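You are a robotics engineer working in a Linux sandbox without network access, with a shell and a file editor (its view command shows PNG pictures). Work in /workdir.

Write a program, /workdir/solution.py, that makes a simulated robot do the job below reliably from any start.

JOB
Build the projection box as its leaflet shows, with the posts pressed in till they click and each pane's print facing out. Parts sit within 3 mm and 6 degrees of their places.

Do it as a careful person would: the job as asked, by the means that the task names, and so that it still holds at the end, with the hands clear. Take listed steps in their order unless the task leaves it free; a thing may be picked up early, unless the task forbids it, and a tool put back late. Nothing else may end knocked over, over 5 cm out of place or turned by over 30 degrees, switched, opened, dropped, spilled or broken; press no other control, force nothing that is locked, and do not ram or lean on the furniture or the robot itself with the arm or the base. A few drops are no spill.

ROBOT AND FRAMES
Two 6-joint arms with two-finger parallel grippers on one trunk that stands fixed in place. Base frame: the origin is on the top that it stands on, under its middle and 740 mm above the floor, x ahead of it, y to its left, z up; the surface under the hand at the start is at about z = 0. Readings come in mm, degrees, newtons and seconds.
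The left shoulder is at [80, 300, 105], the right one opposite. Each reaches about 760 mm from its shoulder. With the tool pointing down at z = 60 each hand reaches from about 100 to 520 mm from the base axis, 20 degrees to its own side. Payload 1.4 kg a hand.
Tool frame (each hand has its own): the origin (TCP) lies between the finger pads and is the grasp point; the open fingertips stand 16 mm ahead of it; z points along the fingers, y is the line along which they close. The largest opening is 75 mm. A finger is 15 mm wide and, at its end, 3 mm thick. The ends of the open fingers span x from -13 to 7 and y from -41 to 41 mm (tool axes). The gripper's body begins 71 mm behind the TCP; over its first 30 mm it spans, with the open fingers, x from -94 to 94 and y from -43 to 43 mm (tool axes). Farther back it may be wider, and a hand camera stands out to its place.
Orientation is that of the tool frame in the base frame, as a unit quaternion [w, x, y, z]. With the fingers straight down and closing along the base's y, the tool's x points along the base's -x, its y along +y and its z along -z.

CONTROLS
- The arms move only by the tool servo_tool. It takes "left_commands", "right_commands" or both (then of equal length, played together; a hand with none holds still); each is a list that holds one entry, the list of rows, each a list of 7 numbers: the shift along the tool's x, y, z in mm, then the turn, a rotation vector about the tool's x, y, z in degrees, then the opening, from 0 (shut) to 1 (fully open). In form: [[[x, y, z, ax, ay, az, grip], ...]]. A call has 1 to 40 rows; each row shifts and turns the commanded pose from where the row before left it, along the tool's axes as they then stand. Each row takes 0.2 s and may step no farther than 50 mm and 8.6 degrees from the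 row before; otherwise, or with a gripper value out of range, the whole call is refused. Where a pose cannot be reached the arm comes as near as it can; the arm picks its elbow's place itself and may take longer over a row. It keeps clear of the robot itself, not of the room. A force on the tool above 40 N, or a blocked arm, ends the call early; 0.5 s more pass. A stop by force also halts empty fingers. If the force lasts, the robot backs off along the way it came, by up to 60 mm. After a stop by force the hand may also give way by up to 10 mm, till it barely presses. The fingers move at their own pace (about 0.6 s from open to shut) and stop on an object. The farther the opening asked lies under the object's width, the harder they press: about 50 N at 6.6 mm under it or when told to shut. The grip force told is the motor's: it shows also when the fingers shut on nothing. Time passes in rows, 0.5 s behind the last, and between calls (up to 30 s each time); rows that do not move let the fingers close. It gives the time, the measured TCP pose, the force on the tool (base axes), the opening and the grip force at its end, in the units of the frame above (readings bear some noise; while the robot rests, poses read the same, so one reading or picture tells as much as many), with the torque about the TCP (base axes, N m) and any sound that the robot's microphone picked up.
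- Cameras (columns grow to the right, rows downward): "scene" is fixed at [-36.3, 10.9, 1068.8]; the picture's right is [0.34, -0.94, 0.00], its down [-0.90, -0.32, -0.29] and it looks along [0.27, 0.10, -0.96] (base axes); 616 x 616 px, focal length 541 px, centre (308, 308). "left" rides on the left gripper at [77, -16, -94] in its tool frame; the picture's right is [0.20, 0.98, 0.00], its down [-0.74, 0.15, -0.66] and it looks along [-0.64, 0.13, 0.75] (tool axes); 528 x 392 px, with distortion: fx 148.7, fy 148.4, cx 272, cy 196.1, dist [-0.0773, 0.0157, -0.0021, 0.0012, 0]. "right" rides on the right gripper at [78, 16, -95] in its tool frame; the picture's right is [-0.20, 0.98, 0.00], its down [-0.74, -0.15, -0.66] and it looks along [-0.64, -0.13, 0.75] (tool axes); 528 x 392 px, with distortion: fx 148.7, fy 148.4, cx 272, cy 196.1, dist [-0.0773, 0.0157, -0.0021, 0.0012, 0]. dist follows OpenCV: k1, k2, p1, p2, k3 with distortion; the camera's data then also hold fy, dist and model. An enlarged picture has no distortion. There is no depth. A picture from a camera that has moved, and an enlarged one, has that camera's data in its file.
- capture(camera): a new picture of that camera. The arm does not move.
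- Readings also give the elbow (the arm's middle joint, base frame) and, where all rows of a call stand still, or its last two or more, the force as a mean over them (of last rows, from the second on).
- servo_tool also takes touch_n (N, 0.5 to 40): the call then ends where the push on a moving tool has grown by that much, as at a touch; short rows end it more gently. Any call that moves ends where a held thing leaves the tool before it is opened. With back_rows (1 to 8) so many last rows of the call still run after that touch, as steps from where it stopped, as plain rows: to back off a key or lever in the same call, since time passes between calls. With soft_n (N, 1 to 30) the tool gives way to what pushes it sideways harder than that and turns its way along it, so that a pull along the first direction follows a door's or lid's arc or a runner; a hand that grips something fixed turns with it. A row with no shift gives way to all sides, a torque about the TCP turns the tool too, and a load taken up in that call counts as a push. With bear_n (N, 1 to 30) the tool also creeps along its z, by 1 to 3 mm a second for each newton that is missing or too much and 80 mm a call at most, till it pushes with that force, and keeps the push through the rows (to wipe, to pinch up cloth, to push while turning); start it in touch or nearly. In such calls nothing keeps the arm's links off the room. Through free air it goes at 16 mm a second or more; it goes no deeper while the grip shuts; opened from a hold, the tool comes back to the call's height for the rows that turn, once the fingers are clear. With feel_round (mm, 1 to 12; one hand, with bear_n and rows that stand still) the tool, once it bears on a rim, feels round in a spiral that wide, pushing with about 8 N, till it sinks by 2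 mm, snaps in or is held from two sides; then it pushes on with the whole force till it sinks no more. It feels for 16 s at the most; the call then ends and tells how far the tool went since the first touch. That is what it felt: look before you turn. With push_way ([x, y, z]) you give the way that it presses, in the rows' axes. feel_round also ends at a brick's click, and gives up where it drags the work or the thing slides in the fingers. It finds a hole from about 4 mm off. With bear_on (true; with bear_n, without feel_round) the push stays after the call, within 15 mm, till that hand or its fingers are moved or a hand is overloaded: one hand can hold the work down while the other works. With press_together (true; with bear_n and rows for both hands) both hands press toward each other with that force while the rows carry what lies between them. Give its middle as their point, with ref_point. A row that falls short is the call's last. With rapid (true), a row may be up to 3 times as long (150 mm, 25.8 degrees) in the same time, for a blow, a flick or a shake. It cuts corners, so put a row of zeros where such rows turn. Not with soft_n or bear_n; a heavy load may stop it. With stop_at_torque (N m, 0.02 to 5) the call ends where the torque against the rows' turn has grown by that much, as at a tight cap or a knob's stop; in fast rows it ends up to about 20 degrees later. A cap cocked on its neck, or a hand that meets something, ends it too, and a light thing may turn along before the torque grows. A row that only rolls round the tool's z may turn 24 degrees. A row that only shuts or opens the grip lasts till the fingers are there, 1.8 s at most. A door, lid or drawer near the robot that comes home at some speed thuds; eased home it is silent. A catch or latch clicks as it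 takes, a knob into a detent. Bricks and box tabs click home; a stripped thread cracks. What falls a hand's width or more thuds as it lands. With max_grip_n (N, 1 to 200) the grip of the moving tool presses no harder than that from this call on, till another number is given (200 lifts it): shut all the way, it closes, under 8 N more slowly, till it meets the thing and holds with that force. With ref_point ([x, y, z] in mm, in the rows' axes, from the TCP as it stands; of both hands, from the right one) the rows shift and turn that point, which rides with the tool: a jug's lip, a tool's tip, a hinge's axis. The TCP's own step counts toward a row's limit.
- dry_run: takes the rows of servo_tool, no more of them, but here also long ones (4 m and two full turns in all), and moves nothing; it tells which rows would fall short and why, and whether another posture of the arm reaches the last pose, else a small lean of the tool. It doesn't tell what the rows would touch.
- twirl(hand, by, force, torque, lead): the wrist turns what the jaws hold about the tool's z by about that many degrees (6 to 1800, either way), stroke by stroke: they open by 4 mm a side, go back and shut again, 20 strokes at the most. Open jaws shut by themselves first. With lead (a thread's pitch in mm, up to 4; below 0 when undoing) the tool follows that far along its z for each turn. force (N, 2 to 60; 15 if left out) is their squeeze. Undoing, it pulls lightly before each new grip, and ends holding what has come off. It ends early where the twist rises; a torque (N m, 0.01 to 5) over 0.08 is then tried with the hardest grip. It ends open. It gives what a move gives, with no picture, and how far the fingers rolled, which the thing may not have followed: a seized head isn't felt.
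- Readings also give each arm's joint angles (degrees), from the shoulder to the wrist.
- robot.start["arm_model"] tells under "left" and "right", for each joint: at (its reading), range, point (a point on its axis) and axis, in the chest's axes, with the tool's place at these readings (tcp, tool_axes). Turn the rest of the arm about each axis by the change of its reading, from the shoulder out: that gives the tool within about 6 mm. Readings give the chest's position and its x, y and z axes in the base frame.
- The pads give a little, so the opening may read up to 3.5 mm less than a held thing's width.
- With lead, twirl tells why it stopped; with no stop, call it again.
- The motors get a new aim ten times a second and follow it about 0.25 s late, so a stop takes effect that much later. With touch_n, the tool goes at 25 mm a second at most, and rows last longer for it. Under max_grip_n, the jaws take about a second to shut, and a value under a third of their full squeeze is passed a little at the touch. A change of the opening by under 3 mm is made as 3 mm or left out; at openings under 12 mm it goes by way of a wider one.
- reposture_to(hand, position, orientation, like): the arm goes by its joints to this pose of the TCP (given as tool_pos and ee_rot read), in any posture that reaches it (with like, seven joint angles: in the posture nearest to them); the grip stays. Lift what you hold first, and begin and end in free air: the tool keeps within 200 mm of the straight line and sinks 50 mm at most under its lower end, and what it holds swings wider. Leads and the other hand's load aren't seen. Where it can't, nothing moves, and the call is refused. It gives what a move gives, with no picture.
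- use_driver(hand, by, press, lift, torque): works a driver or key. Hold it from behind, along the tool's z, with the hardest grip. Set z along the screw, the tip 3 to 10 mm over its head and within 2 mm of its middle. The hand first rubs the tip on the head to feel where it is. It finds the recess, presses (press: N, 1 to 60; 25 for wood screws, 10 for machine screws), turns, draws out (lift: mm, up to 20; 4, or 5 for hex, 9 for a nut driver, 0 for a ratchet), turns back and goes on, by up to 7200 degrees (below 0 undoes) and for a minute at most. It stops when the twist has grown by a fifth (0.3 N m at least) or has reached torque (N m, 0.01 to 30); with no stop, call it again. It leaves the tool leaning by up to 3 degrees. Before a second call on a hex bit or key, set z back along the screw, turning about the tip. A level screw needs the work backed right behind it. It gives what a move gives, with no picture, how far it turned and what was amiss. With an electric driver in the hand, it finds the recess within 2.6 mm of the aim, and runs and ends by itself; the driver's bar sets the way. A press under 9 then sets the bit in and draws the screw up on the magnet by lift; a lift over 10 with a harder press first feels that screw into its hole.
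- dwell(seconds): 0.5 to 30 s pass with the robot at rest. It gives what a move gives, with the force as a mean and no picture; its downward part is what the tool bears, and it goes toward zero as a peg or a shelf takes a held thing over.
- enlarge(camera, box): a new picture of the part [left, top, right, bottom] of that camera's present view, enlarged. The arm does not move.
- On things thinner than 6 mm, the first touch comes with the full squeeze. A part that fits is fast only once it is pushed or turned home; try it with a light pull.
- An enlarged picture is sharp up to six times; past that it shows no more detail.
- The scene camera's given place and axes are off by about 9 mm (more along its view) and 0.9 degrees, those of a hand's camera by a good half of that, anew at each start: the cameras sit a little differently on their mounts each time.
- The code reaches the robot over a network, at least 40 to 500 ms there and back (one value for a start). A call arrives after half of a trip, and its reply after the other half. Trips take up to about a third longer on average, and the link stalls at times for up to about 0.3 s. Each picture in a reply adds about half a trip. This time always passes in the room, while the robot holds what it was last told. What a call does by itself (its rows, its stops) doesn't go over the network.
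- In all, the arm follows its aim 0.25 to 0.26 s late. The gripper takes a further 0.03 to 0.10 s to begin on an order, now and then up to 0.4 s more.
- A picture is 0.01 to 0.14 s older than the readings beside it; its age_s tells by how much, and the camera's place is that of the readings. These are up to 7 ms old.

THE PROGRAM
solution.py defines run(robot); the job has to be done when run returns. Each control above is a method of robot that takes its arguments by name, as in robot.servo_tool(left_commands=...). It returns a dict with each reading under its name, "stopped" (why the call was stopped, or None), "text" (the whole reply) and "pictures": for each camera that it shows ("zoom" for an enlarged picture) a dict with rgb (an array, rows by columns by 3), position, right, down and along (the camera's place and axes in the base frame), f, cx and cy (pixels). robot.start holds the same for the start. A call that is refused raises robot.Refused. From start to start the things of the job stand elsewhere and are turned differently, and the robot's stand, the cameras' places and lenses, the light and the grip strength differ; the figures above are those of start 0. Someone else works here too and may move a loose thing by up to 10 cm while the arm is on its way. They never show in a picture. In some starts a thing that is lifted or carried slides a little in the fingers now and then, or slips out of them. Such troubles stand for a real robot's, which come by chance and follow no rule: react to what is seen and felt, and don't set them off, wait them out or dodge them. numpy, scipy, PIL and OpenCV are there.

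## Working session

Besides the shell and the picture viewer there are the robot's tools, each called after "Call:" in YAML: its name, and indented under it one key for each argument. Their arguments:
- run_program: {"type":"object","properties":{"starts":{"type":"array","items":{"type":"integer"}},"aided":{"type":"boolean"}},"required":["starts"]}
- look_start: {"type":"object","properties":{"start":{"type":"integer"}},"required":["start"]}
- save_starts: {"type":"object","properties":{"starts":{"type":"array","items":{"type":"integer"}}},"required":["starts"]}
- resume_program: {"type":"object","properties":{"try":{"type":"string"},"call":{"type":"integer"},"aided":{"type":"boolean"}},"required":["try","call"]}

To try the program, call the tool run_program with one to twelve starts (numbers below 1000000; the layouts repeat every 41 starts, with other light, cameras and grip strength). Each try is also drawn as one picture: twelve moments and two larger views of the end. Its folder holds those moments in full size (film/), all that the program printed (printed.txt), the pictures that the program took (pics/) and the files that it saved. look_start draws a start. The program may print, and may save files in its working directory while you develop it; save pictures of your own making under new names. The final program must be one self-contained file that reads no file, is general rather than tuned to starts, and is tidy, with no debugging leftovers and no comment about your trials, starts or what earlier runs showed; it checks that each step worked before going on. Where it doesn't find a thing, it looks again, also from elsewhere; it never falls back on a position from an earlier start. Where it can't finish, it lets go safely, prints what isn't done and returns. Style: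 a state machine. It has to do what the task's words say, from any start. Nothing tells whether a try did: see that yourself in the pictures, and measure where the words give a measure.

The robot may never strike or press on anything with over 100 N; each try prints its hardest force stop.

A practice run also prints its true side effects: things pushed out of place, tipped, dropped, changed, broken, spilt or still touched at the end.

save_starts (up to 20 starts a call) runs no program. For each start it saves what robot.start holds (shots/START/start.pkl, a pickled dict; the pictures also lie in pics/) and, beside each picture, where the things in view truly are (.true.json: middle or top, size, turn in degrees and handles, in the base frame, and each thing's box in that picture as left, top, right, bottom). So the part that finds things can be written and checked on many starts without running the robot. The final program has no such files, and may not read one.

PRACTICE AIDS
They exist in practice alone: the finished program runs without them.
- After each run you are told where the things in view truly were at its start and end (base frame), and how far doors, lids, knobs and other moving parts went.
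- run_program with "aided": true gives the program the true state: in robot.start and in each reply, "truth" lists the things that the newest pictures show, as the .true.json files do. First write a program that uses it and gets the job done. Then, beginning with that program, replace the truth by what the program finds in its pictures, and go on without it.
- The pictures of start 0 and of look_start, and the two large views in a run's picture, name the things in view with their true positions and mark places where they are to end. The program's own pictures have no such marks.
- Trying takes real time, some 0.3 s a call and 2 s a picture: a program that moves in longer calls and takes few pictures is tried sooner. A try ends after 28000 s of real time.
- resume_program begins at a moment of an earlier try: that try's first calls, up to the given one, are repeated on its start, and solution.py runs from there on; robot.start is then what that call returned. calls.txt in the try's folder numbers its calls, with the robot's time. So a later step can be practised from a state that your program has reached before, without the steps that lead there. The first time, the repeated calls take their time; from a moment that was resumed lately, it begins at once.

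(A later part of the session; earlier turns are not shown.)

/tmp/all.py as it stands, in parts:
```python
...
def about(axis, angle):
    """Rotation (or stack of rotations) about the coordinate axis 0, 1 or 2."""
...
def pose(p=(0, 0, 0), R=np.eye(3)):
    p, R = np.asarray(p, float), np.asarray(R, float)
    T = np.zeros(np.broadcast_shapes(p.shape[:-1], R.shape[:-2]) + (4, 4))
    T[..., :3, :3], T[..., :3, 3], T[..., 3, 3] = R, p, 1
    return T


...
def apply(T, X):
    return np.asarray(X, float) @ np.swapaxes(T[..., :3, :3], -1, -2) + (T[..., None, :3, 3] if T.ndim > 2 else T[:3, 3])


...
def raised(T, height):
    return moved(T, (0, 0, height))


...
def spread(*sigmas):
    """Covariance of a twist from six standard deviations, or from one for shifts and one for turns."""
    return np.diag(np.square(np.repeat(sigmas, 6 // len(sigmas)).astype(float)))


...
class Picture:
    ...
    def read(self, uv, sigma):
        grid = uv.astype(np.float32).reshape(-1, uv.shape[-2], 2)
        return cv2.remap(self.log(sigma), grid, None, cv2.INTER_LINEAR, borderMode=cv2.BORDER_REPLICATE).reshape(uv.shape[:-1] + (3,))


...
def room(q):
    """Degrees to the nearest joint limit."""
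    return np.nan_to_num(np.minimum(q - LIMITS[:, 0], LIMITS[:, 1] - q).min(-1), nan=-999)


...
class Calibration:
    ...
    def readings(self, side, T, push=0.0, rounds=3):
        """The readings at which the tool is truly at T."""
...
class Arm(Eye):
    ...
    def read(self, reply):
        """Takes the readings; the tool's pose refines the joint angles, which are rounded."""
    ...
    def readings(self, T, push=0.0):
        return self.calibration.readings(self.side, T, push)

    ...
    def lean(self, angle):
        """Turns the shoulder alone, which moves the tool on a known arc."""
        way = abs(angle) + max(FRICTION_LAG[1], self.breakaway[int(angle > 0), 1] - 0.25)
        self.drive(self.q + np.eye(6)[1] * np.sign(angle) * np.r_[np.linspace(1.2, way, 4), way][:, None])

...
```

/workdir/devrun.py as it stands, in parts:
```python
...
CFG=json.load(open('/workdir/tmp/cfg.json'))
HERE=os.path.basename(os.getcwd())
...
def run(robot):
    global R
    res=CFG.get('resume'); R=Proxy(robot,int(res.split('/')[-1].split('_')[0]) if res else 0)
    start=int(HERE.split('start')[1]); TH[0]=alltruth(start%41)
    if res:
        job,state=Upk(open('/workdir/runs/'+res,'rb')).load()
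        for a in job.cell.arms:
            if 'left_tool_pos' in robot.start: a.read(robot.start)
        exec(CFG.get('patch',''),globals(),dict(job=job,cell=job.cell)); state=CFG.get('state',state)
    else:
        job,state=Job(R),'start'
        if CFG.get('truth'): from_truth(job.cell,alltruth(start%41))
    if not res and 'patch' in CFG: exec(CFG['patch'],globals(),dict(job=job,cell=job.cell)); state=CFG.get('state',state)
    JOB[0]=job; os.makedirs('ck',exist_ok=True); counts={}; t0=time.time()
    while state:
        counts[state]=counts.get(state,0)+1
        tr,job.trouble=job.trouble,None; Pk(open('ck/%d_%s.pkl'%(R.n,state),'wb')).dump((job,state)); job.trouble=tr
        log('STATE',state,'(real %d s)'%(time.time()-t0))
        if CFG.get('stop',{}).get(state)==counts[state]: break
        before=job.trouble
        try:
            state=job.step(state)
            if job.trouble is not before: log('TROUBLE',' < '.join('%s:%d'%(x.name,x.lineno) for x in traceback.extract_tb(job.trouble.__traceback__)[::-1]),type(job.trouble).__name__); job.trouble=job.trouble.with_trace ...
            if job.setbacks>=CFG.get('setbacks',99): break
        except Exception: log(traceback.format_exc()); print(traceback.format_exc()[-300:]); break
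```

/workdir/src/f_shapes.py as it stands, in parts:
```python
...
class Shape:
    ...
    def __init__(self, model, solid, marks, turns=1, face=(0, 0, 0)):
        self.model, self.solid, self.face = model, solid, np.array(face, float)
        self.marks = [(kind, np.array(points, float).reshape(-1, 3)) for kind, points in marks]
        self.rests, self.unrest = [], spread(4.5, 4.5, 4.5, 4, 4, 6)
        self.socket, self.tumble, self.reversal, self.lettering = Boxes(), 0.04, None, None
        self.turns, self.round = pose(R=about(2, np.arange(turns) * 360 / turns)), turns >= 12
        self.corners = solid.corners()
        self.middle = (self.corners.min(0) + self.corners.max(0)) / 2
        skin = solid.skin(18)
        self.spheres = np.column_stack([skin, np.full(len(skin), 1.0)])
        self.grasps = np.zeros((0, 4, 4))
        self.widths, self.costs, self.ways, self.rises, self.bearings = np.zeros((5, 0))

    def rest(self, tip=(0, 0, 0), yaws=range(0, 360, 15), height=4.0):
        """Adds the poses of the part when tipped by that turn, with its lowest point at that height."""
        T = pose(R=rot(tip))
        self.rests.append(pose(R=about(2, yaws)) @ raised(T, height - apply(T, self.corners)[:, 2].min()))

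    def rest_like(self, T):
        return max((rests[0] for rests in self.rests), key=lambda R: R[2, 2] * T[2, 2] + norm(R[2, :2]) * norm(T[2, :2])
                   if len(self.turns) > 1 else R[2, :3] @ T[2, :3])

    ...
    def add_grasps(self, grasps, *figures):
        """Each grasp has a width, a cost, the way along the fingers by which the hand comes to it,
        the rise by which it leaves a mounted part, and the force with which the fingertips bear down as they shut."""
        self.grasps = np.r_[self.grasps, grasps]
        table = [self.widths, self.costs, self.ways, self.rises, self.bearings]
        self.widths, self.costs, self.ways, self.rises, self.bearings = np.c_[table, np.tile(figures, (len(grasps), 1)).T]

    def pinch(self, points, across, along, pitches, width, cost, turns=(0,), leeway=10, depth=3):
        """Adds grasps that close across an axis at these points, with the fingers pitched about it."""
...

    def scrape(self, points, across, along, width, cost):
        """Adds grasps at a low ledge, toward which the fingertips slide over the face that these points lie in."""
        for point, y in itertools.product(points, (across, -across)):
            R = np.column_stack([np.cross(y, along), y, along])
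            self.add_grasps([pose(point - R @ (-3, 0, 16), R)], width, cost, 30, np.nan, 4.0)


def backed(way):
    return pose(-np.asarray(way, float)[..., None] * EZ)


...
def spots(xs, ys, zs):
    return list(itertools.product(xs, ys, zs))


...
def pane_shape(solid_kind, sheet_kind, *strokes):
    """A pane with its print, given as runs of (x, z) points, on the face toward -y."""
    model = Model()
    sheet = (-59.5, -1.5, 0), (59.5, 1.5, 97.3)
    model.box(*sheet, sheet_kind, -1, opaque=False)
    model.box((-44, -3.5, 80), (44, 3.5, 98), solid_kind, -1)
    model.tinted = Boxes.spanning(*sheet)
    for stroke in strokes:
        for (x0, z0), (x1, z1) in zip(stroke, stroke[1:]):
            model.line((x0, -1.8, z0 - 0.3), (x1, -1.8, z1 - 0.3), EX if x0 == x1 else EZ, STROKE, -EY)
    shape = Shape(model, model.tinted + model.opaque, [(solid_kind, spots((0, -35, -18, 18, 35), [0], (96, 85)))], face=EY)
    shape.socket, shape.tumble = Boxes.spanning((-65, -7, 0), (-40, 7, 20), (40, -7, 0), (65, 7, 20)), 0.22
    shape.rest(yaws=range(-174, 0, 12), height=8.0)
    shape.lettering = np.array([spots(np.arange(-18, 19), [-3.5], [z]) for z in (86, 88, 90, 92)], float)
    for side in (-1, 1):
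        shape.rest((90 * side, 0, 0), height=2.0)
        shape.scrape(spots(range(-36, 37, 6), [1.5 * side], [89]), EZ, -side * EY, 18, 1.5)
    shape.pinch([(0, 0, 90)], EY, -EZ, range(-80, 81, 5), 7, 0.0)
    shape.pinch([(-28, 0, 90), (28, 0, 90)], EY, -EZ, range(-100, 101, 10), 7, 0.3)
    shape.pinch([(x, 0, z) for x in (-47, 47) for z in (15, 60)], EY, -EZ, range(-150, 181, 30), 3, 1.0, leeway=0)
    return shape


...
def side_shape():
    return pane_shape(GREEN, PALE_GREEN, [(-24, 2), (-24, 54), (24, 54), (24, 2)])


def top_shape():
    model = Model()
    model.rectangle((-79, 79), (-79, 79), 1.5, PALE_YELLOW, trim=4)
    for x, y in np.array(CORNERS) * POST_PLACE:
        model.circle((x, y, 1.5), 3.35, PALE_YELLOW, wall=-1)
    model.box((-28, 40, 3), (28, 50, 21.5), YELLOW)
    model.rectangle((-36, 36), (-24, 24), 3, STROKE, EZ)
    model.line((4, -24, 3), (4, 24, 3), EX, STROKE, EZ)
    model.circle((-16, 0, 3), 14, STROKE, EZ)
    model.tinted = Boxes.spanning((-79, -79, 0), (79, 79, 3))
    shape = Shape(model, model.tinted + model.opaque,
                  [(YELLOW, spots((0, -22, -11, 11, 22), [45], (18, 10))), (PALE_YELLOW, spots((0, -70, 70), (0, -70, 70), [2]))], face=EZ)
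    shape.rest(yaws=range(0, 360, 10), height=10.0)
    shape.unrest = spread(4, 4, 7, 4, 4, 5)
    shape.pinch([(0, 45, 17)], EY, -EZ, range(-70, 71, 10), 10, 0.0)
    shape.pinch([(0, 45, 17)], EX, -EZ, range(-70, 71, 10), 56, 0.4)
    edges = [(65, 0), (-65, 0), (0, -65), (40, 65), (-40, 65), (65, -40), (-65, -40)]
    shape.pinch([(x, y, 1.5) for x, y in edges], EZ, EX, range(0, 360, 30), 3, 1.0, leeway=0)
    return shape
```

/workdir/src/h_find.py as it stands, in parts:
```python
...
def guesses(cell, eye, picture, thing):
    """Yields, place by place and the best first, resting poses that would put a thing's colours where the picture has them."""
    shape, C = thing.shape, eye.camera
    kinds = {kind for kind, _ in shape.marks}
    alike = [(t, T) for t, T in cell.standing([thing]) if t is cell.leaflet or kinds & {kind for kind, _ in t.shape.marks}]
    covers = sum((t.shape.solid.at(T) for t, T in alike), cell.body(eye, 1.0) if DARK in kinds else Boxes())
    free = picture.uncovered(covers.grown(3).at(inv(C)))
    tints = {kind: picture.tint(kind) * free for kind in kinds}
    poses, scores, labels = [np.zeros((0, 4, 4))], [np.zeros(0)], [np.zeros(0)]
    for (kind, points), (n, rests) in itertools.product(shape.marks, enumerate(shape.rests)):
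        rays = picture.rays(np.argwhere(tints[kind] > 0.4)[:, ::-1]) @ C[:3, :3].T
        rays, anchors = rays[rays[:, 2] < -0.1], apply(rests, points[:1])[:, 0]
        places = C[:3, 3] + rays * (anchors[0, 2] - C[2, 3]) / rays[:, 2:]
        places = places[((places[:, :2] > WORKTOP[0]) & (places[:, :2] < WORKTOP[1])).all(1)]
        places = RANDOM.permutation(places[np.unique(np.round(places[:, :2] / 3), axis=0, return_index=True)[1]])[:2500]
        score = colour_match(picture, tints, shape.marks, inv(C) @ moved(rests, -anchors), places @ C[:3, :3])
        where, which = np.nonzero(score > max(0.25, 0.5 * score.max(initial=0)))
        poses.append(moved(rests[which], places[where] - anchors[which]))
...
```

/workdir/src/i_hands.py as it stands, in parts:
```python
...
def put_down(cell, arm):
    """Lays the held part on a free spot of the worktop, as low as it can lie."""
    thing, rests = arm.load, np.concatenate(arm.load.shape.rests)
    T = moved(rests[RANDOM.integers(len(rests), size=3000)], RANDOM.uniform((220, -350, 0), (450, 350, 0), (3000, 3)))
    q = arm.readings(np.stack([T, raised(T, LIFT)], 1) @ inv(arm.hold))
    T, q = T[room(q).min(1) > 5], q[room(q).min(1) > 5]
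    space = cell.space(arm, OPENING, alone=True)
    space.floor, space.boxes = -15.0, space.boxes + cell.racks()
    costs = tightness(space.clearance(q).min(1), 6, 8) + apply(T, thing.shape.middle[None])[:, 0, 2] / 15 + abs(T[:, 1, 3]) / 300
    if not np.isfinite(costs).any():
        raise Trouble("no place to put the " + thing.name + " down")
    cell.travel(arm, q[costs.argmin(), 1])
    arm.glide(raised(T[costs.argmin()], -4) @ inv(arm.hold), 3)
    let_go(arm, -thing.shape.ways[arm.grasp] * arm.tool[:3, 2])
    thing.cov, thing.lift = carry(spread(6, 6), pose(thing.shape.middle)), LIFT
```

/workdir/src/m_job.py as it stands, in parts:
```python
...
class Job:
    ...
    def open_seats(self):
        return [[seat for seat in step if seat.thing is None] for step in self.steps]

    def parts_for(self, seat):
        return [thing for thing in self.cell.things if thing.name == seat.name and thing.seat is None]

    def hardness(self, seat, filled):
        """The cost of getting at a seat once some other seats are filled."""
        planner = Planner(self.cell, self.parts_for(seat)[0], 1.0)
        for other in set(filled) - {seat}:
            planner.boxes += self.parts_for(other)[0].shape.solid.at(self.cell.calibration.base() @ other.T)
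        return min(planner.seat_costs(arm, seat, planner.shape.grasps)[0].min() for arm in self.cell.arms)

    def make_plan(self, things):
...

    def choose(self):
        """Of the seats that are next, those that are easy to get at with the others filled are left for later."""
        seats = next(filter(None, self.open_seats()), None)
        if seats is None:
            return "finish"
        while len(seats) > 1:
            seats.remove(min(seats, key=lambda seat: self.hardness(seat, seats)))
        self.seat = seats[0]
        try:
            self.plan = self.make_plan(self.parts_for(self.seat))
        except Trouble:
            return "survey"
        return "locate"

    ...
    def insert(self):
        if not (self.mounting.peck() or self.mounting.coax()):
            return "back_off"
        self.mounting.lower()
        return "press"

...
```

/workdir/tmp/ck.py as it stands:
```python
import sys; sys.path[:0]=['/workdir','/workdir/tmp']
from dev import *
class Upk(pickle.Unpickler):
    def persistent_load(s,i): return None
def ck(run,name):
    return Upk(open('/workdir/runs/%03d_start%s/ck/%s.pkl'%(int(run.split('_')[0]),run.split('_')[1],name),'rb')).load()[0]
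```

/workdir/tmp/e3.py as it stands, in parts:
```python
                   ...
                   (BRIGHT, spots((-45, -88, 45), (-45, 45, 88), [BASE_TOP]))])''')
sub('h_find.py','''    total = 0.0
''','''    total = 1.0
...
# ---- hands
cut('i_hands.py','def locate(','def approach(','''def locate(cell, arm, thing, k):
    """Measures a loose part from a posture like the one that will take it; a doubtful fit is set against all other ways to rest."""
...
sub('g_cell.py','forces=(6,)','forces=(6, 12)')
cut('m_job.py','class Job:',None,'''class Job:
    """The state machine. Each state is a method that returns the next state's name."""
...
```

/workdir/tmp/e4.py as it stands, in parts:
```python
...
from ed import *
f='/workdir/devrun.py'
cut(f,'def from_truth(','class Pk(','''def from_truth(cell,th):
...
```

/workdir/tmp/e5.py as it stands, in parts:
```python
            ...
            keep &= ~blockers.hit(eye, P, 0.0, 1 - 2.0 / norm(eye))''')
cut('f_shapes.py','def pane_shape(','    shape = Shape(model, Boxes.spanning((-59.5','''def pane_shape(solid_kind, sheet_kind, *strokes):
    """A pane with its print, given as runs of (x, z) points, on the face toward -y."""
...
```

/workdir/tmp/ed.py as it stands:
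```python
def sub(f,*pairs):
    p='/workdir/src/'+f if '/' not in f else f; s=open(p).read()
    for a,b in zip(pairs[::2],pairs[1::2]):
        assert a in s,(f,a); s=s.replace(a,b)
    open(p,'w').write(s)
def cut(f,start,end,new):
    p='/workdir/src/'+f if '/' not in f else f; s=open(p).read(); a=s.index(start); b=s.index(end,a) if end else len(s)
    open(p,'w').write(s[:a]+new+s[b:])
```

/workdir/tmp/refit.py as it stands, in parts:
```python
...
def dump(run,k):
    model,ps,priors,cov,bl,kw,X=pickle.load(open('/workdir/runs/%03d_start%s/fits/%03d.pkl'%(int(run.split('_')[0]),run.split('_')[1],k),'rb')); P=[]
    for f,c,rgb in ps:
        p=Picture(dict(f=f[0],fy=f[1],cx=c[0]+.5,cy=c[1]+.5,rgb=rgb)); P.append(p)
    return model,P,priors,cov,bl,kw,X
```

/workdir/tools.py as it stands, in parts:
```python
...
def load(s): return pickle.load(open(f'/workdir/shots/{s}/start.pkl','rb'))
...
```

View /workdir/tmp/v.png

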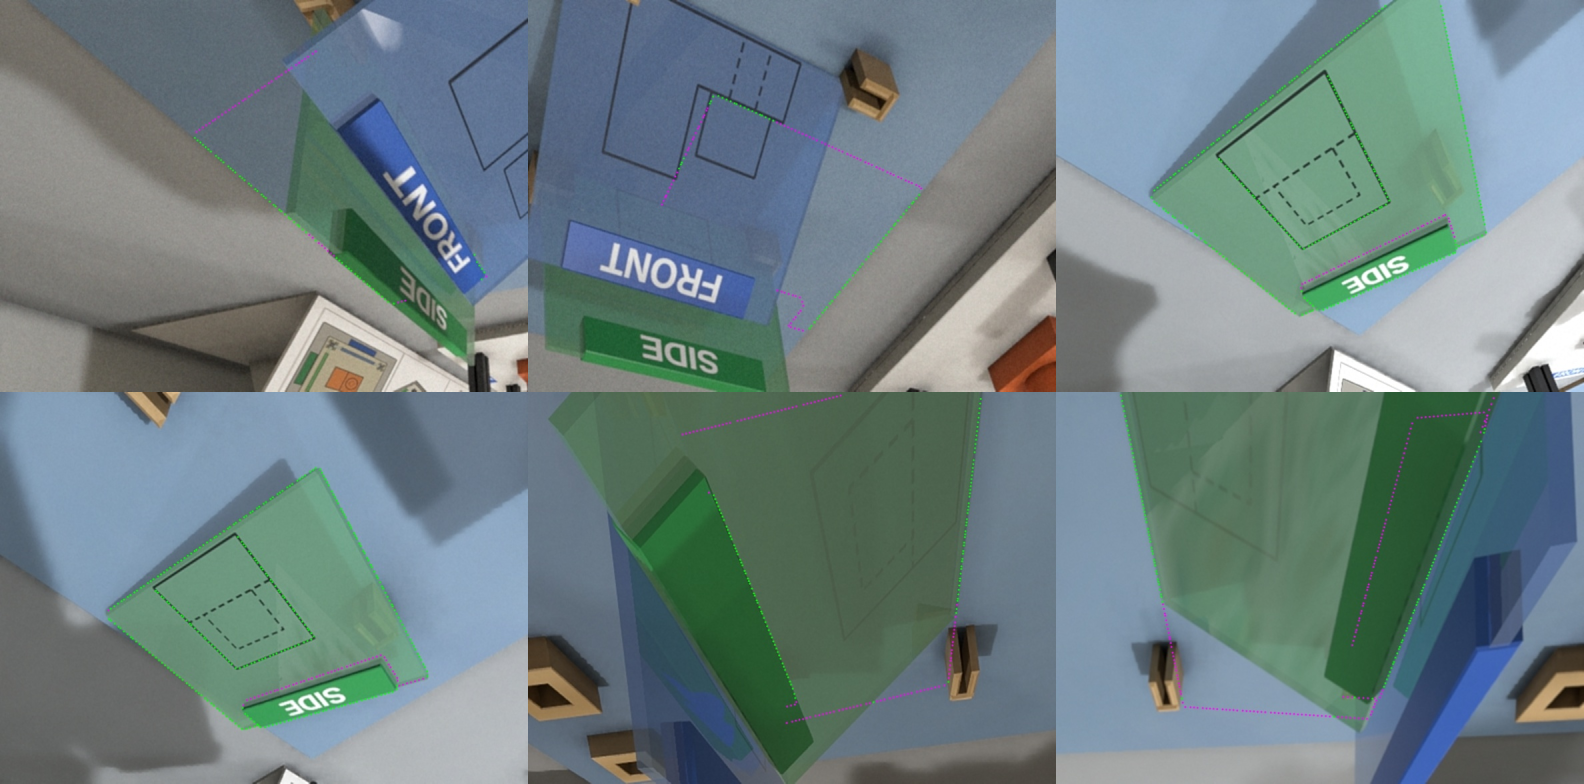

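```bash
cd /workdir && cat > tmp/e1.py <<'EOF'
from ed import *
sub("f_shapes.py", """        self.rests, self.unrest = [], spread(4.5, 4.5, 4.5, 4, 4, 6)
""", """        self.rests, self.usual, self.unrest = [], None, spread(4.5, 4.5, 4.5, 4, 4, 6)
""", """    def rest_like(self, T):
""", '''    def lean(self, *tips):
        """Adds to the usual ways to rest those that only a fall brings about."""
        self.usual = len(self.rests)
        for tip in tips:
            self.rest(tip)

    def rest_like(self, T):
''', """    shape.pinch([(0, 0, 90)], EY, -EZ, range(-80, 81, 5), 7, 0.0)
""", """    shape.lean((53, 0, 0), (-53, 0, 0))
    shape.pinch([(0, 0, 90)], EY, -EZ, range(-80, 81, 5), 7, 0.0)
""", """    shape.unrest = spread(4, 4, 7, 4, 4, 5)
""", """    shape.lean((45, 0, 0), (-45, 0, 0), (0, 45, 0), (0, -45, 0), (171, 0, 0))
    shape.unrest = spread(4, 4, 7, 4, 4, 5)
""")
sub("h_find.py", "enumerate(shape.rests)):", "enumerate(shape.rests[:None if thing.handled else shape.usual])):")
sub("i_hands.py", "np.concatenate(arm.load.shape.rests)", "np.concatenate(arm.load.shape.rests[:arm.load.shape.usual])")
cut("m_job.py", "    def choose(self):", "        try:\n            self.plan = self.make_plan(self.parts_for(self.seat))", '''    def choose(self):
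        """Of the seats that are next, those that are easy to get at with the others filled are left for later.
        If one kind of part keeps giving trouble, another kind of the same step goes first."""
        seats, due = next(filter(None, self.open_seats()), None), {}
        if seats is None:
            return "finish"
        while seats:
            easiest = min(seats, key=lambda seat: self.hardness(seat, seats))
            seats.remove(easiest)
            due[easiest.name] = easiest
        self.seat = list(due.values())[-1 - self.setbacks // 2 % len(due)]
''')
EOF
cd tmp && python e1.py; cd ..; sed -n '/^def top_shape/,$p' src/f_shapes.py | head -20; ls runs/051_start308/ck | sort -n | sed -n '45,60p' | tr '\n' ' '; ls runs/051_start313/ck | sort -n | sed -n '45,60p'| tr '\n' ' '; ls runs/051_start314/ck | sort -n | sed -n '45,62p'| tr '\n' ' '; head -c 600 runs/051_start308/calls.txt; cat dev.py | head -40
```

```text
def top_shape():
    model = Model()
    model.rectangle((-79, 79), (-79, 79), 1.5, PALE_YELLOW, trim=4)
    for x, y in np.array(CORNERS) * POST_PLACE:
        model.circle((x, y, 1.5), 3.35, PALE_YELLOW, wall=-1)
    model.box((-28, 40, 3), (28, 50, 21.5), YELLOW)
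    model.rectangle((-36, 36), (-24, 24), 3, STROKE, EZ)
    model.line((4, -24, 3), (4, 24, 3), EX, STROKE, EZ)
    model.circle((-16, 0, 3), 14, STROKE, EZ)
    model.tinted = Boxes.spanning((-79, -79, 0), (79, 79, 3))
    shape = Shape(model, model.tinted + model.opaque,
                  [(YELLOW, spots((0, -22, -11, 11, 22), [45], (18, 10))), (PALE_YELLOW, spots((0, -70, 70), (0, -70, 70), [2]))], face=EZ)
    shape.rest(yaws=range(0, 360, 10), height=10.0)
    shape.lean((45, 0, 0), (-45, 0, 0), (0, 45, 0), (0, -45, 0), (171, 0, 0))
    shape.unrest = spread(4, 4, 7, 4, 4, 5)
    shape.pinch([(0, 45, 17)], EY, -EZ, range(-70, 71, 10), 10, 0.0)
    shape.pinch([(0, 45, 17)], EX, -EZ, range(-70, 71, 10), 56, 0.4)
    edges = [(65, 0), (-65, 0), (0, -65), (40, 65), (-40, 65), (65, -40), (-65, -40)]
    shape.pinch([(x, y, 1.5) for x, y in edges], EZ, EX, range(0, 360, 30), 3, 1.0, leeway=0)
    return shape
301_present.pkl 309_align.pkl 331_insert.pkl 333_press.pkl 336_release.pkl 338_choose.pkl 338_locate.pkl 343_pick.pkl 355_carry.pkl 355_present.pkl 363_align.pkl 373_insert.pkl 375_press.pkl 378_release.pkl 380_choose.pkl 380_locate.pkl 316_present.pkl 324_align.pkl 336_insert.pkl 338_press.pkl 341_release.pkl 343_choose.pkl 343_locate.pkl 348_pick.pkl 360_carry.pkl 360_present.pkl 368_align.pkl 380_insert.pkl 382_press.pkl 385_release.pkl 387_choose.pkl 387_locate.pkl 327_present.pkl 334_align.pkl 344_insert.pkl 346_press.pkl 349_release.pkl 351_choose.pkl 351_locate.pkl 356_pick.pkl 368_carry.pkl 368_present.pkl 376_align.pkl 388_insert.pkl 390_press.pkl 394_release.pkl 396_choose.pkl 396_locate.pkl 408_pick.pkl 421_carry.pkl 1 1.1 s capture
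2 1.4 s enlarge
3 4.3 s enlarge
4 6.0 s enlarge
5 9.2 s enlarge
6 12.9 s enlarge
7 14.0 s enlarge
8 15.5 s enlarge
9 17.0 s enlarge
10 18.1 s enlarge
11 19.2 s enlarge
12 20.6 s enlarge
13 22.1 s enlarge
14 23.5 s enlarge
15 24.7 s enlarge
16 26.0 s enlarge
17 28.2 s enlarge
18 30.4 s enlarge
19 32.6 s enlarge
20 36.6 s servo_tool
21 39.8 s servo_tool
22 40.6 s reposture_to
23 42.9 s servo_tool
24 46.2 s servo_tool
25 47.0 s reposture_to
26 47.1 s capture
27 47.6 s enlarge
28 51.5 s enlarge
29 52.9 s enlarge
30 54.0 s enlarge
31 55.3 s enlarge
32 56.8 s enlarge
33 58.5 s enlargimport glob, pickle, json, time, sys, os
for _f in sorted(glob.glob('/workdir/src/*.py')): exec(compile(open(_f).read(),_f,'exec'))
from tools import sheet, load, truth
np.set_printoptions(precision=2,suppress=True,linewidth=170)
def campose(p):
    u,_,v=np.linalg.svd(np.array([p['right'],p['down'],p['along']],float).T); return pose(p['position'],u@v)
def overlay(pic,items,scale=2,blockers=None):
    im=cv2.resize(pic.rgb,None,fx=scale,fy=scale,interpolation=cv2.INTER_CUBIC)
    for model,X in items:
        e=Edges(model.visible(inv(X)[:3,3],blockers and blockers.at(inv(X))),pic,X,4.0)
        if not len(e.P): continue
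        pl,st=e.peaks(2.5); ok=((abs(pl)<1.3)&(st>.3)).any(1)
        for u,o in zip(e.uv,ok):
            cv2.circle(im,tuple(int(v*16) for v in (u+.5)*scale-.5),int(9*scale),(0,255,0) if o else (255,0,255),-1,cv2.LINE_AA,4)
    return im
```

```bash
cd /workdir && for s in 308 313 314 310; do ls runs/051_start$s/ck | grep -E "search" | sort -n | sed -n 2,5p | tr '\n' ' '; echo; done
python - <<'EOF'
s=open('/workdir/devrun.py').read()
s=s.replace("    res=CFG.get('resume'); R=","    res=CFG.get('resume'); res=res[HERE.split('start')[1]] if isinstance(res,dict) else res; R=")
open('/workdir/devrun.py','w').write(s)
EOF
cat > tmp/p_shapes.py <<'EOF'
for t in cell.things:
    new={'blue pane':front_shape,'green pane':side_shape,'top':top_shape}.get(t.name)
    if new:
        t.shape=new()
        if len(t.grudges[1])!=len(t.shape.grasps): t.grudges={s:np.zeros(len(t.shape.grasps)) for s in (1,-1)}
    elif not hasattr(t.shape,'usual'): t.shape.usual=None
EOF
```

```text
79_search.pkl 400_search.pkl 445_search.pkl 485_search.pkl 
72_search.pkl 412_search.pkl 599_search.pkl 818_search.pkl 
96_search.pkl 426_search.pkl 589_search.pkl 747_search.pkl 
67_search.pkl 353_search.pkl 365_search.pkl 370_search.pkl 
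```

```bash
cd /workdir && python - <<'EOF'
import json
json.dump({"dump":1,"setbacks":8,"stop":{"release":2},"patch":open('/workdir/tmp/p_shapes.py').read(),
 "resume":{"308":"051_start308/ck/400_search.pkl","313":"051_start313/ck/412_search.pkl","314":"051_start314/ck/426_search.pkl","310":"051_start310/ck/353_search.pkl"}},open('/workdir/tmp/cfg.json','w'))
EOF
```

```text
(no output)
```

Call:
resume_program:
  try: "051_start308"
  call: 400
  aided: true

```text
start 308: the program ran to its end; ended at 1246 s after 176 calls; force stops 0; side effects: views pane0 is still touched; picture: runs/052_start308/film.png
truly, at the start (base frame, mm): projection base middle [385.0, 129.0, 15.0], turned 91.0 degrees; orange step block middle [201.0, 503.0, 35.0], turned 134.0 degrees; orange round boss middle [255.0, 338.0, 20.0], turned 115.0 degrees; blue pane middle [289.0, -154.0, 57.0], turned -92.0 degrees; green pane middle [374.0, -157.0, 57.0], turned -92.0 degrees; yellow pane middle [478.0, 533.0, 22.0], turned -167.0 degrees; grooved post middle [203.0, -71.0, 70.0], turned -92.0 degrees; grooved post middle [201.0, -131.0, 70.0], turned -92.0 degrees; grooved post middle [199.0, -191.0, 70.0], turned -92.0 degrees; grooved post middle [197.0, -251.0, 70.0], turned -92.0 degrees; parts board middle [315.0, -165.0, 14.0], turned -92.0 degrees; parts board middle [339.0, 515.0, 13.0], turned -86.0 degrees; projection box leaflet middle [624.0, 141.0, 133.0], turned -89.0 degrees
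truly, at the end (base frame, mm): projection base middle [385.0, 129.0, 15.0], turned 91.0 degrees; orange step block middle [385.0, 129.0, 45.0], turned 91.0 degrees; orange round boss middle [385.0, 113.0, 42.0], turned -6.0 degrees; blue pane middle [450.0, 130.0, 67.0], turned 91.0 degrees; green pane middle [384.0, 194.0, 67.0], turned -179.0 degrees; yellow pane middle [478.0, 533.0, 22.0], turned -167.0 degrees; grooved post middle [451.0, 65.0, 68.0], turned 0.0 degrees; grooved post middle [321.0, 63.0, 68.0], turned 1.0 degrees; grooved post middle [449.0, 195.0, 68.0], turned 0.0 degrees; grooved post middle [319.0, 193.0, 68.0], turned -89.0 degrees; projection box leaflet middle [624.0, 141.0, 133.0], turned -89.0 degrees; parts board middle [315.0, -164.0, 14.0], turned -92.0 degrees; parts board middle [338.0, 515.0, 13.0], turned -86.0 degrees
410 Setback in the state 'survey': no way to bring the blue pane to its place
```

Call:
resume_program:
  try: "051_start313"
  call: 412
  aided: true

```text
start 313: the program ran to its end; ended at 1341 s after 180 calls; force stops 0; side effects: views pane1 is still touched; picture: runs/053_start313/film.png
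truly, at the start (base frame, mm): projection base middle [336.0, 165.0, 15.0], turned 19.0 degrees; orange step block middle [231.0, 388.0, 35.0], turned 104.0 degrees; orange round boss middle [215.0, 610.0, 28.0], turned 35.0 degrees; blue pane middle [301.0, -166.0, 57.0], turned -96.0 degrees; green pane middle [385.0, -175.0, 57.0], turned -96.0 degrees; yellow pane middle [461.0, 501.0, 25.0], turned 89.0 degrees; grooved post middle [221.0, -78.0, 70.0], turned -96.0 degrees; grooved post middle [214.0, -137.0, 70.0], turned -96.0 degrees; grooved post middle [208.0, -197.0, 70.0], turned -96.0 degrees; grooved post middle [202.0, -257.0, 70.0], turned -96.0 degrees; parts board middle [326.0, -179.0, 14.0], turned -96.0 degrees; parts board middle [345.0, 496.0, 13.0], turned -90.0 degrees; projection box leaflet middle [623.0, 92.0, 133.0], turned -88.0 degrees
truly, at the end (base frame, mm): projection base middle [336.0, 165.0, 15.0], turned 19.0 degrees; orange step block middle [335.0, 166.0, 45.0], turned 17.0 degrees; orange round boss middle [320.0, 162.0, 42.0], turned 53.0 degrees; blue pane middle [356.0, 103.0, 67.0], turned 19.0 degrees; green pane middle [397.0, 187.0, 67.0], turned 109.0 degrees; yellow pane middle [461.0, 501.0, 25.0], turned 89.0 degrees; grooved post middle [253.0, 205.0, 68.0], turned 19.0 degrees; grooved post middle [418.0, 125.0, 68.0], turned -72.0 degrees; grooved post middle [376.0, 248.0, 68.0], turned -71.0 degrees; grooved post middle [295.0, 82.0, 68.0], turned 19.0 degrees; projection box leaflet middle [623.0, 92.0, 133.0], turned -88.0 degrees; parts board middle [326.0, -178.0, 14.0], turned -96.0 degrees; parts board middle [345.0, 496.0, 13.0], turned -90.0 degrees
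435 Setback in the state 'survey': no way to bring the green pane to its place
```

```bash
cd /workdir; for d in runs/052_start308 runs/053_start313; do echo == $d; grep -E "STATE|SHIFT|spot (scene|left|right)|true error|plan |PRINT" $d/log.txt | head -60 | cut -c1-120; done
```

```text
== runs/052_start308
400  833.0 STATE search (real 0 s)
403  833.0  spot scene blue pane None
404  833.0  spot left blue pane None
406  833.0  spot right blue pane 0.83 (0 -2 0, 179 0)BAD
406  833.0 STATE choose (real 9 s)
406  833.0   plan blue pane None
406  833.0   plan blue pane None
406  833.0   plan blue pane None
406  833.0 STATE survey (real 10 s)
409  843.7   sight true error (0 1 0, -179 0)BAD
410  843.7   plan blue pane None
410  843.7   plan blue pane None
410  843.7   plan blue pane None
410  843.7 PRINT Setback in the state 'survey': no way to bring the blue pane to its place
410  843.7 STATE recover (real 15 s)
412  848.4 STATE search (real 17 s)
412  848.4 STATE choose (real 17 s)
412  848.4   plan green pane ([('l', 64, 50), ('r', 196, 150), ('l', 101, 39)], 7.1)
412  848.4 STATE locate (real 18 s)
417  862.1   sight true error (4 0 -1, 0 -1)
418  862.1   plan green pane ([('l', 60, 59), ('r', 196, 150), ('l', 101, 39)], 7.1)
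418  862.1 STATE pick (real 29 s)
421  871.8   sight true error (1 0 0, 0 0)
427  883.2 STATE carry (real 44 s)
427  883.2   plan green pane ([('l', 60, 59), ('r', 196, 150), ('l', 101, 39)], 7.0)
427  883.2 STATE pass_on (real 45 s)
431  895.4 SHIFT blue pane [  8.   1. -16.] 0 tilt 75
434  904.0   sight true error (2 0 1, 26 0)BAD
443  918.7 STATE carry (real 81 s)
443  918.7   plan green pane ([('r', 196, 150), ('l', 101, 39)], 3.0)
443  918.7 STATE pass_on (real 81 s)
450  938.2   sight true error (2 0 0, -11 0)
457  950.2 STATE carry (real 115 s)
457  950.2   plan green pane ([('l', 101, 39)], 0.5)
457  950.2 STATE present (real 115 s)
464  972.2 STATE align (real 140 s)
477 1015.2 STATE insert (real 213 s)
479 1022.5 STATE press (real 224 s)
481 1025.1 STATE release (real 228 s)
484 1029.3 SHIFT green pane [  6. 351.  10.] -87 tilt 0
487 1029.3 STATE choose (real 256 s)
487 1029.3   plan blue pane ([('l', 60, 59), ('r', 197, 180), ('l', 150, 59)], 8.7)
487 1029.3 STATE locate (real 257 s)
495 1060.6  spot left blue pane 0.87 (1 -2 0, 0 0)
496 1060.6   plan blue pane ([('r', 7, 90), ('l', 212, 59), ('r', 60, 59)], 9.2)
496 1060.6 STATE pick (real 280 s)
501 1080.2   sight true error (1 0 0, 0 0)
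510 1094.7 STATE carry (real 301 s)
510 1094.7   plan blue pane ([('r', 7, 90), ('l', 220, 180), ('r', 60, 59)], 7.7)
510 1094.7 STATE pass_on (real 302 s)
516 1110.8   sight true error (0 0 0, 167 0)BAD
524 1123.0 STATE carry (real 330 s)
524 1123.0   plan blue pane ([('l', 220, 180), ('r', 60, 59)], 4.0)
524 1123.0 STATE pass_on (real 330 s)
530 1136.5   sight true error (1 0 0, -19 0)BAD
543 1155.2 STATE carry (real 361 s)
543 1155.2   plan blue pane ([('r', 60, 59)], 1.1)
543 1155.2 STATE present (real 361 s)
550 1179.7 STATE align (real 386 s)
571 1234.8 STATE insert (real 470 s)
== runs/053_start313
412  896.3 STATE search (real 0 s)
416  896.3  spot scene green pane None
421  896.3  spot left green pane None
422  896.3  spot right green pane None
431  928.4  spot right green pane 0.93 (1 7 1, 1 0)
431  928.4 STATE choose (real 53 s)
431  928.4   plan green pane None
431  928.4   plan green pane None
431  928.4   plan green pane None
431  928.4 STATE survey (real 54 s)
434  944.4   sight true error (-1 -1 0, 0 0)
435  944.4   plan green pane None
435  944.4   plan green pane None
435  944.4   plan green pane None
435  944.4 PRINT Setback in the state 'survey': no way to bring the green pane to its place
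435  944.4 STATE recover (real 60 s)
437  949.5 STATE search (real 63 s)
437  949.5 STATE choose (real 63 s)
437  949.5   plan blue pane ([('l', 66, 45)], 0.8)
437  949.5 STATE locate (real 63 s)
442  961.1   sight true error (2 0 -1, 0 0)
443  961.1   plan blue pane ([('l', 66, 45)], 0.8)
443  961.1 STATE pick (real 71 s)
446  968.5   sight true error (0 0 0, 0 0)
455  982.1 STATE carry (real 87 s)
455  982.1   plan blue pane ([('l', 66, 45)], 0.7)
455  982.1 STATE present (real 87 s)
458  991.5 SHIFT green pane [-14.  -1. -15.] 2 tilt 90
462 1008.0 STATE align (real 115 s)
504 1125.6 STATE insert (real 305 s)
506 1132.9 STATE press (real 317 s)
508 1135.6 STATE release (real 321 s)
511 1139.8 SHIFT blue pane [ 57. 268.  10.] 115 tilt 0
514 1139.8 STATE choose (real 356 s)
514 1139.8   plan green pane ([('l', 76, 20), ('r', 218, 150), ('l', 103, 45)], 7.5)
514 1139.8 STATE locate (real 358 s)
521 1177.4  spot left green pane 0.88 (3 8 -1, -10 0)
522 1177.4   plan green pane ([('r', 26, 90), ('l', 105, 50)], 5.7)
522 1177.4 STATE pick (real 381 s)
527 1194.7   sight true error (0 0 0, -13 0)BAD
536 1209.0 STATE carry (real 403 s)
536 1209.0   plan green pane ([('r', 26, 90), ('l', 105, 50)], 4.2)
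536 1209.0 STATE pass_on (real 404 s)
542 1224.9   sight true error (2 1 0, 5 0)
552 1240.4 STATE carry (real 437 s)
552 1240.4   plan green pane ([('l', 105, 50)], 0.6)
552 1240.4 STATE present (real 437 s)
559 1261.7 STATE align (real 462 s)
588 1331.1 STATE insert (real 568 s)
590 1338.3 STATE press (real 579 s)
592 1341.0 STATE release (real 584 s)
```

```bash
cd /workdir/tmp && ls ../runs/051_start310/ck | sort -n | sed -n '/^36/p' | tr '\n' ' '; python t5.py 51_310 365_choose; cat ../src/c_kinematics.py
```

```text
363_recover.pkl 365_choose.pkl 365_search.pkl 365_survey.pkl 369_recover.pkl [ 453. -145.   21.] [ 0.19  0.98 -0.03] [338.37 163.71 133.43] in base [-303.  129.   21.]
left [] []
   -27 191 w3 pitch 78 room 25 own 97 tips 11 body 1 ['blue pane -22 [-12  26 -83  22]']
   -28 204 w3 pitch 78 room 27 own 94 tips 10 body 0 ['blue pane -23 [-45   0 -83  22]']
   -30 190 w3 pitch 78 room 2 own 91 tips 10 body -1 ['blue pane -24 [-12   0 -83  22]']
   -31 203 w3 pitch 78 room 5 own 86 tips 9 body -3 ['blue pane -14 [-12  26 -83  22]']
   -32 193 w3 pitch 80 room 26 own 84 tips 10 body -3 ['base -6 [  87  -18 -107   23]', 'blue pane -20 [-12 -26 -83  22]']
   -33 121 w7 pitch 78 room 29 own 91 tips 3 body -5 ['base -6 [  87  -18 -107   23]', 'blue pane -32 [ -44    0 -110   35]']
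right [] []
   -27 191 w3 pitch 78 room 1 own -6 tips 11 body 1 ['blue pane -22 [-12  26 -83  22]']
   -28 204 w3 pitch 78 room 8 own 30 tips 10 body 0 ['blue pane -23 [-45   0 -83  22]']
   -30 190 w3 pitch 78 room 19 own 61 tips 10 body -1 ['blue pane -24 [-12   0 -83  22]']
   -31 203 w3 pitch 78 room 19 own 83 tips 9 body -3 ['blue pane -14 [-12  26 -83  22]']
   -33 121 w7 pitch 78 room 5 own 55 tips 3 body -5 ['blue pane -32 [ -44    0 -110   35]']
   -33 118 w7 pitch 78 room 21 own 80 tips 3 body -5 ['blue pane -24 [  87   18 -107   23]']


# ----------------------------------------------------------------------------- the arms' kinematics

SIDES = {"left": 1, "right": -1}
LIMITS = np.array([[-148, 173], [-88, 118], [2, 175], [-88, 88], [2, 178], [-118, 118]], float)
UPPER_ARM, FOREARM, WRIST, HAND = np.array([[0, 0, 264], [245, 0, 60], [0, 0, -74], [44, 0, 166.3]])
SHOULDER = 20 * EX


def foot_of(side):
    return np.array([60.0, 300.0 * side, 105.0])


def chain(side, q, stretch=np.zeros(4)):
    """The tool's pose and the places of shoulder, elbow, wrist and the wrist's centre, for (a stack of) joint angles."""
    def link(R, v, more=0.0):
        return (R @ v) * (1 + np.asarray(more)[..., None] / norm(v))

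    q = np.moveaxis(np.asarray(q, float), -1, 0)
    stretch = np.moveaxis(stretch, -1, 0)
    R1 = about(2, -side * q[0])
    R4 = R1 @ about(1, q[1] + q[2] + q[3] - 180)
    R = R4 @ about(0, side * (q[4] - 90)) @ about(2, side * q[5]) @ DOWN
    shoulder = foot_of(side) + link(R1, SHOULDER)
    elbow = shoulder + link(R1 @ about(1, q[1]), UPPER_ARM, stretch[0])
    wrist = elbow + link(R1 @ about(1, q[1] + q[2] - 90), FOREARM, stretch[1])
    centre = wrist + link(R4, WRIST, stretch[2])
    return pose(centre + link(R, HAND, stretch[3]), R), np.stack([shoulder, elbow, wrist, centre], -2)


def forward(side, q):
    return chain(side, q)[0]


def inverse(side, T):
    """Joint angles with the elbow up for (a stack of) tool poses; NaN where out of reach."""
    R = T[..., :3, :3]
    centre = T[..., :3, 3] - R @ HAND - foot_of(side)
    swing = np.arctan2(centre[..., 1], centre[..., 0]) / DEG
    M = about(2, -swing) @ R @ DOWN
    sway = np.arcsin(np.clip(-M[..., 1, 2], -1, 1)) / DEG
    pitch = np.arctan2(M[..., 0, 2], M[..., 2, 2])
    roll = np.arctan2(M[..., 1, 0], M[..., 1, 1]) / DEG
    x = norm(centre[..., :2]) - SHOULDER[0] - WRIST[2] * np.sin(pitch)
    z = centre[..., 2] - WRIST[2] * np.cos(pitch)
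    a, b = norm(UPPER_ARM), norm(FOREARM)
    cosine = (x * x + z * z - a * a - b * b) / (2 * a * b)
    bend = np.arccos(np.where(abs(cosine) <= 1, cosine, np.nan))
    lean = (np.arctan2(x, z) - np.arctan2(b * np.sin(bend), a + b * cosine)) / DEG
    elbow = (bend + np.arctan2(FOREARM[2], FOREARM[0])) / DEG
    return np.stack([-side * swing, lean, elbow, wrap(pitch / DEG - lean - elbow + 180), 90 + side * sway, side * roll], -1)


def room(q):
    """Degrees to the nearest joint limit."""
    return np.nan_to_num(np.minimum(q - LIMITS[:, 0], LIMITS[:, 1] - q).min(-1), nan=-999)


def jacobian(side, q):
    """The tool's twist, in its own frame, per degree of each joint."""
    return twist(inv(forward(side, q)) @ forward(side, q + 0.01 * np.eye(6))).T / 0.01


def gravity(side, q):
    """The torques (N m) that the arm's own weight puts on its joints, roughly."""
    T, points = chain(side, q)
    shoulder, elbow, wrist, centre = np.moveaxis(points, -2, 0)
    masses = [((shoulder + elbow) / 2, 1.3), ((elbow + wrist) / 2, 1.0), ((wrist + centre) / 2, 0.4),
              (centre + T[..., :3, :3] @ (10, 0, 60), 0.9)]
    across = about(2, -side * q[..., 0])[..., 1]
    axes = [(shoulder, across, 0), (elbow, across, 1), (wrist, across, 2),
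            (centre, side * np.cross(across, unit(wrist - centre)), 3), (centre, -side * T[..., :3, 2], 3)]
    torques = [sum((np.cross(c - p, -0.00981 * m * EZ) * axis).sum(-1) for c, m in masses[k:]) for p, axis, k in axes]
    return np.stack([0 * torques[0]] + torques, -1)


class Calibration:
    """Learns from sightings of the base where the hands and their cameras truly are for given readings."""

    # Per arm: joint zeros, sag per N m, backlash, gear error, the foot's pose, the camera's mount, link lengths.
    MEAN = np.r_[np.zeros(6), 0, 0.08, 0.08, 0.35, 0.5, 0.3, -0.17, -0.06, -0.02, -0.03, -0.06, -0.07, np.zeros(22)]
    SIGMA = np.r_[2.5, 1.5, 1.5, 3.5, 2.5, 4.0, 0.01, 0.06, 0.12, 0.15, 0.4, 0.6, np.full(6, 0.05), np.full(6, 0.3),
                  2, 2, 2, 0.4, 0.8, 0.5, 4, 4, 8, 0.4, 0.4, 0.4, 1.5, 1.5, 1.0, 1.0]
    N = len(MEAN)

    def __init__(self, mounts):
        self.mounts = mounts
        self.forget()

    def forget(self):
        self.values = {side: self.MEAN.copy() for side in self.mounts}
        self.covs = {side: np.diag(self.SIGMA ** 2) for side in self.mounts}
        self.sightings = []
        self.places = []

    def tool(self, side, q, push=0.0, values=None):
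        """The true tool pose for readings q; push is the way in which each motor last drove."""
        v = self.values[side] if values is None else values
        q = np.asarray(q, float)
        true = q + v[..., :6] + v[..., 6:12] * gravity(side, q) + v[..., 12:18] * push \
            + v[..., 18:24] * (q - (0, 0, 90, 45, 90, 0)) / 60
        foot = pose(foot_of(side))
        return foot @ step(v[..., 24:30]) @ inv(foot) @ chain(side, true, v[..., 36:])[0]

    def mount(self, side, values=None):
        return self.mounts[side] @ step((self.values[side] if values is None else values)[..., 30:36])

    def readings(self, side, T, push=0.0, rounds=3):
        """The readings at which the tool is truly at T."""
        wanted = inverse(side, T)
        q = wanted - self.values[side][:6]
        for _ in range(rounds):
            good = np.isfinite(q).all(-1, keepdims=True)
            q = np.where(good, q + wanted - inverse(side, self.tool(side, np.where(good, q, 90.0), push)), np.nan)
        return q

    def _cameras(self, side, q, push):
        """The camera's poses, and their twists per parameter."""
        values = self.values[side] + np.r_[np.zeros((1, self.N)), np.diag(self.SIGMA) * 1e-3]
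        C = self.tool(side, q[:, None], push[:, None], values) @ self.mount(side, values)
        J = twist((inv(C[:, :1]) @ C[:, 1:]).reshape(-1, 4, 4)).reshape(len(q), self.N, 6)
        return C[:, 0], np.swapaxes(J, 1, 2) / (self.SIGMA * 1e-3)

    def doubt(self, side, q):
        """Covariance of the camera's pose, in its own frame."""
        J = self._cameras(side, q[None], np.zeros((1, 6)))[1][0]
        return J @ self.covs[side] @ J.T + carry(spread(0.8, 0.25), inv(self.mounts[side]))

    def new_place(self, B):
        """The base stands somewhere new from here on."""
        self.places.append(np.array([B[0, 3], B[1, 3], yaw_of(B)]))

    def base(self):
        x, y, yaw = self.places[-1]
        return flat(x, y, 0, yaw)

    def learn(self, side, q, push, found):
        """Adds a fit of the base and solves for both arms and all places of the base together."""
        self.sightings.append((side, q, push, found.X, found.cov, len(self.places) - 1))
        first = {s: k * self.N for k, s in enumerate(self.values)}
        size = 2 * self.N + 3 * len(self.places)
        for _ in range(4):
            H, g = np.eye(size) * 1e-6, np.zeros(size)
            for s, k in first.items():
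                own = slice(k, k + self.N)
                H[own, own] += np.diag(self.SIGMA ** -2.0)
                g[own] += (self.MEAN - self.values[s]) / self.SIGMA ** 2
                mine = [m for m in self.sightings if m[0] == s]
                cameras = zip(*self._cameras(s, *(np.array([m[i] for m in mine]) for i in (1, 2)))) if mine else ()
                for (_, _, _, X, cov, place), (C, JC) in zip(mine, cameras):
                    x, y, yaw = self.places[place]
                    B = flat(x, y, 0, yaw)
                    error = twist(inv(B) @ C @ X)
                    J = np.zeros((6, size))
                    J[:, own] = -adjoint(inv(X)) @ JC
                    column = 2 * self.N + 3 * place
                    J[:3, column:column + 2], J[5, column + 2] = B[:2, :3].T, 1
                    W = np.linalg.inv(cov + carry(spread(0.5, 0.12), inv(self.mounts[s] @ X)))
                    W /= 1 + error @ W @ error / 40 * (len(mine) > 3)
                    H += J.T @ W @ J
                    g += J.T @ W @ error
            cov = np.linalg.inv(H)
            change = cov @ g
            for s, k in first.items():
                self.values[s] = self.values[s] + change[k:k + self.N]
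                self.covs[s] = cov[k:k + self.N, k:k + self.N]
            self.places = list(np.array(self.places) + change[2 * self.N:].reshape(-1, 3))
            if abs(change).max() < 0.05:
                break
```

```bash
cd /workdir/tmp && cat > t7.py <<'EOF'
from ck import *
job=ck('51_310','365_choose'); cell=job.cell; th=job.parts_for(job.seat)[0]; shape=th.shape; T=th.T
ks=np.flatnonzero((shape.bearings>0)&((T@shape.grasps)[:,2,2]<-.85))
print((T@shape.grasps[ks[0]]).round(2))
for arm in cell.arms:
  for p in (-30,-20,-10,0,10,20,30):
    G=shape.grasps[ks]@pose((0,0,16))@pose(R=about(1,p))@pose((0,0,-16))
    tools=np.stack([T@G,raised(T,45)@G,T@G@backed(40)],1)
    q=arm.readings(tools); r=room(q)
    k=r.min(1).argmax(); print(arm.name,p,r[k].round(),q[k,0].round())
EOF
python t7.py
```

```text
[[ -0.96   0.19  -0.2  426.64]
 [  0.19   0.98   0.01 -98.82]
 [  0.2   -0.03  -0.98  44.28]
 [  0.     0.     0.     1.  ]]
left -30 [   4. -999. -999.] [ 47.  69.  14.  84. 100.  40.]
left -20 [-999. -999. -999.] [nan nan nan nan nan nan]
left -10 [-999. -999. -999.] [nan nan nan nan nan nan]
left 0 [-999. -999. -999.] [nan nan nan nan nan nan]
left 10 [-999. -999. -999.] [nan nan nan nan nan nan]
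left 20 [-18. -18. -17.] [  51.   50.   52.   72.   94. -136.]
left 30 [-16. -16. -15.] [  53.   42.   71.   55.  101. -134.]
right -30 [36. 26. 29.] [ 32.  28.  87.  52. 104.  38.]
right -20 [24. 14. 16.] [29. 36. 75. 64. 97. 36.]
right -10 [11. -0.  1.] [27. 45. 60. 77. 91. 34.]
right 0 [-24. -24. -25.] [  31.   37.   72.   80.   84. -142.]
right 10 [-21. -21. -21.] [  34.   29.   86.   67.   91. -139.]
right 20 [-18. -18. -17.] [  37.   23.   97.   55.   98. -136.]
right 30 [-16. -16. -14.] [  41.   19.  107.   43.  106. -134.]
```

```bash
cd /workdir && cat > tmp/e1.py <<'EOF'
from ed import *
cut("f_shapes.py", "    def scrape(", "\n\ndef backed", '''    def scrape(self, points, across, along, pitches, width, cost):
        """Adds grasps at a low ledge, toward which the fingertips slide over the face that these points lie in."""
        for point, pitch, y in itertools.product(points, pitches, (across, -across)):
            R = np.column_stack([np.cross(y, along), y, along]) @ about(1, pitch)
            self.add_grasps([pose(point - R @ (-3 - 7 * np.sign(pitch), 0, 16), R)], width, cost, 30, np.nan, 4.0)
''')
sub("f_shapes.py", """[89]), EZ, -side * EY, 18, 1.5)
""", """[89]), EZ, -side * EY, [0], 18, 1.5)
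        shape.scrape(spots((-12, 0, 12), [1.5 * side], [89]), EZ, -side * EY, (-20, 20), 18, 4.0)
""")
EOF
cd tmp && python e1.py; cd ..; python - <<'EOF'
import sys; sys.path.insert(0,'/workdir')
from dev import *
s=side_shape()
for k in np.flatnonzero(s.bearings>0)[[0,26,27,28,29]]:
    print(k,apply(s.grasps[k],[(-10,0,16),(4,0,16),(0,0,0)]).round(1).tolist())
EOF
```

```text
0 [[-29.0, -1.5, 89.0], [-43.0, -1.5, 89.0], [-39.0, -17.5, 89.0]]
26 [[1.2, -6.3, 89.0], [-12.0, -1.5, 89.0], [-13.7, -17.9, 89.0]]
27 [[-25.2, -6.3, 89.0], [-12.0, -1.5, 89.0], [-10.3, -17.9, 89.0]]
28 [[-12.0, -1.5, 89.0], [-25.2, -6.3, 89.0], [-15.9, -20.0, 89.0]]
29 [[-12.0, -1.5, 89.0], [1.2, -6.3, 89.0], [-8.1, -20.0, 89.0]]
```

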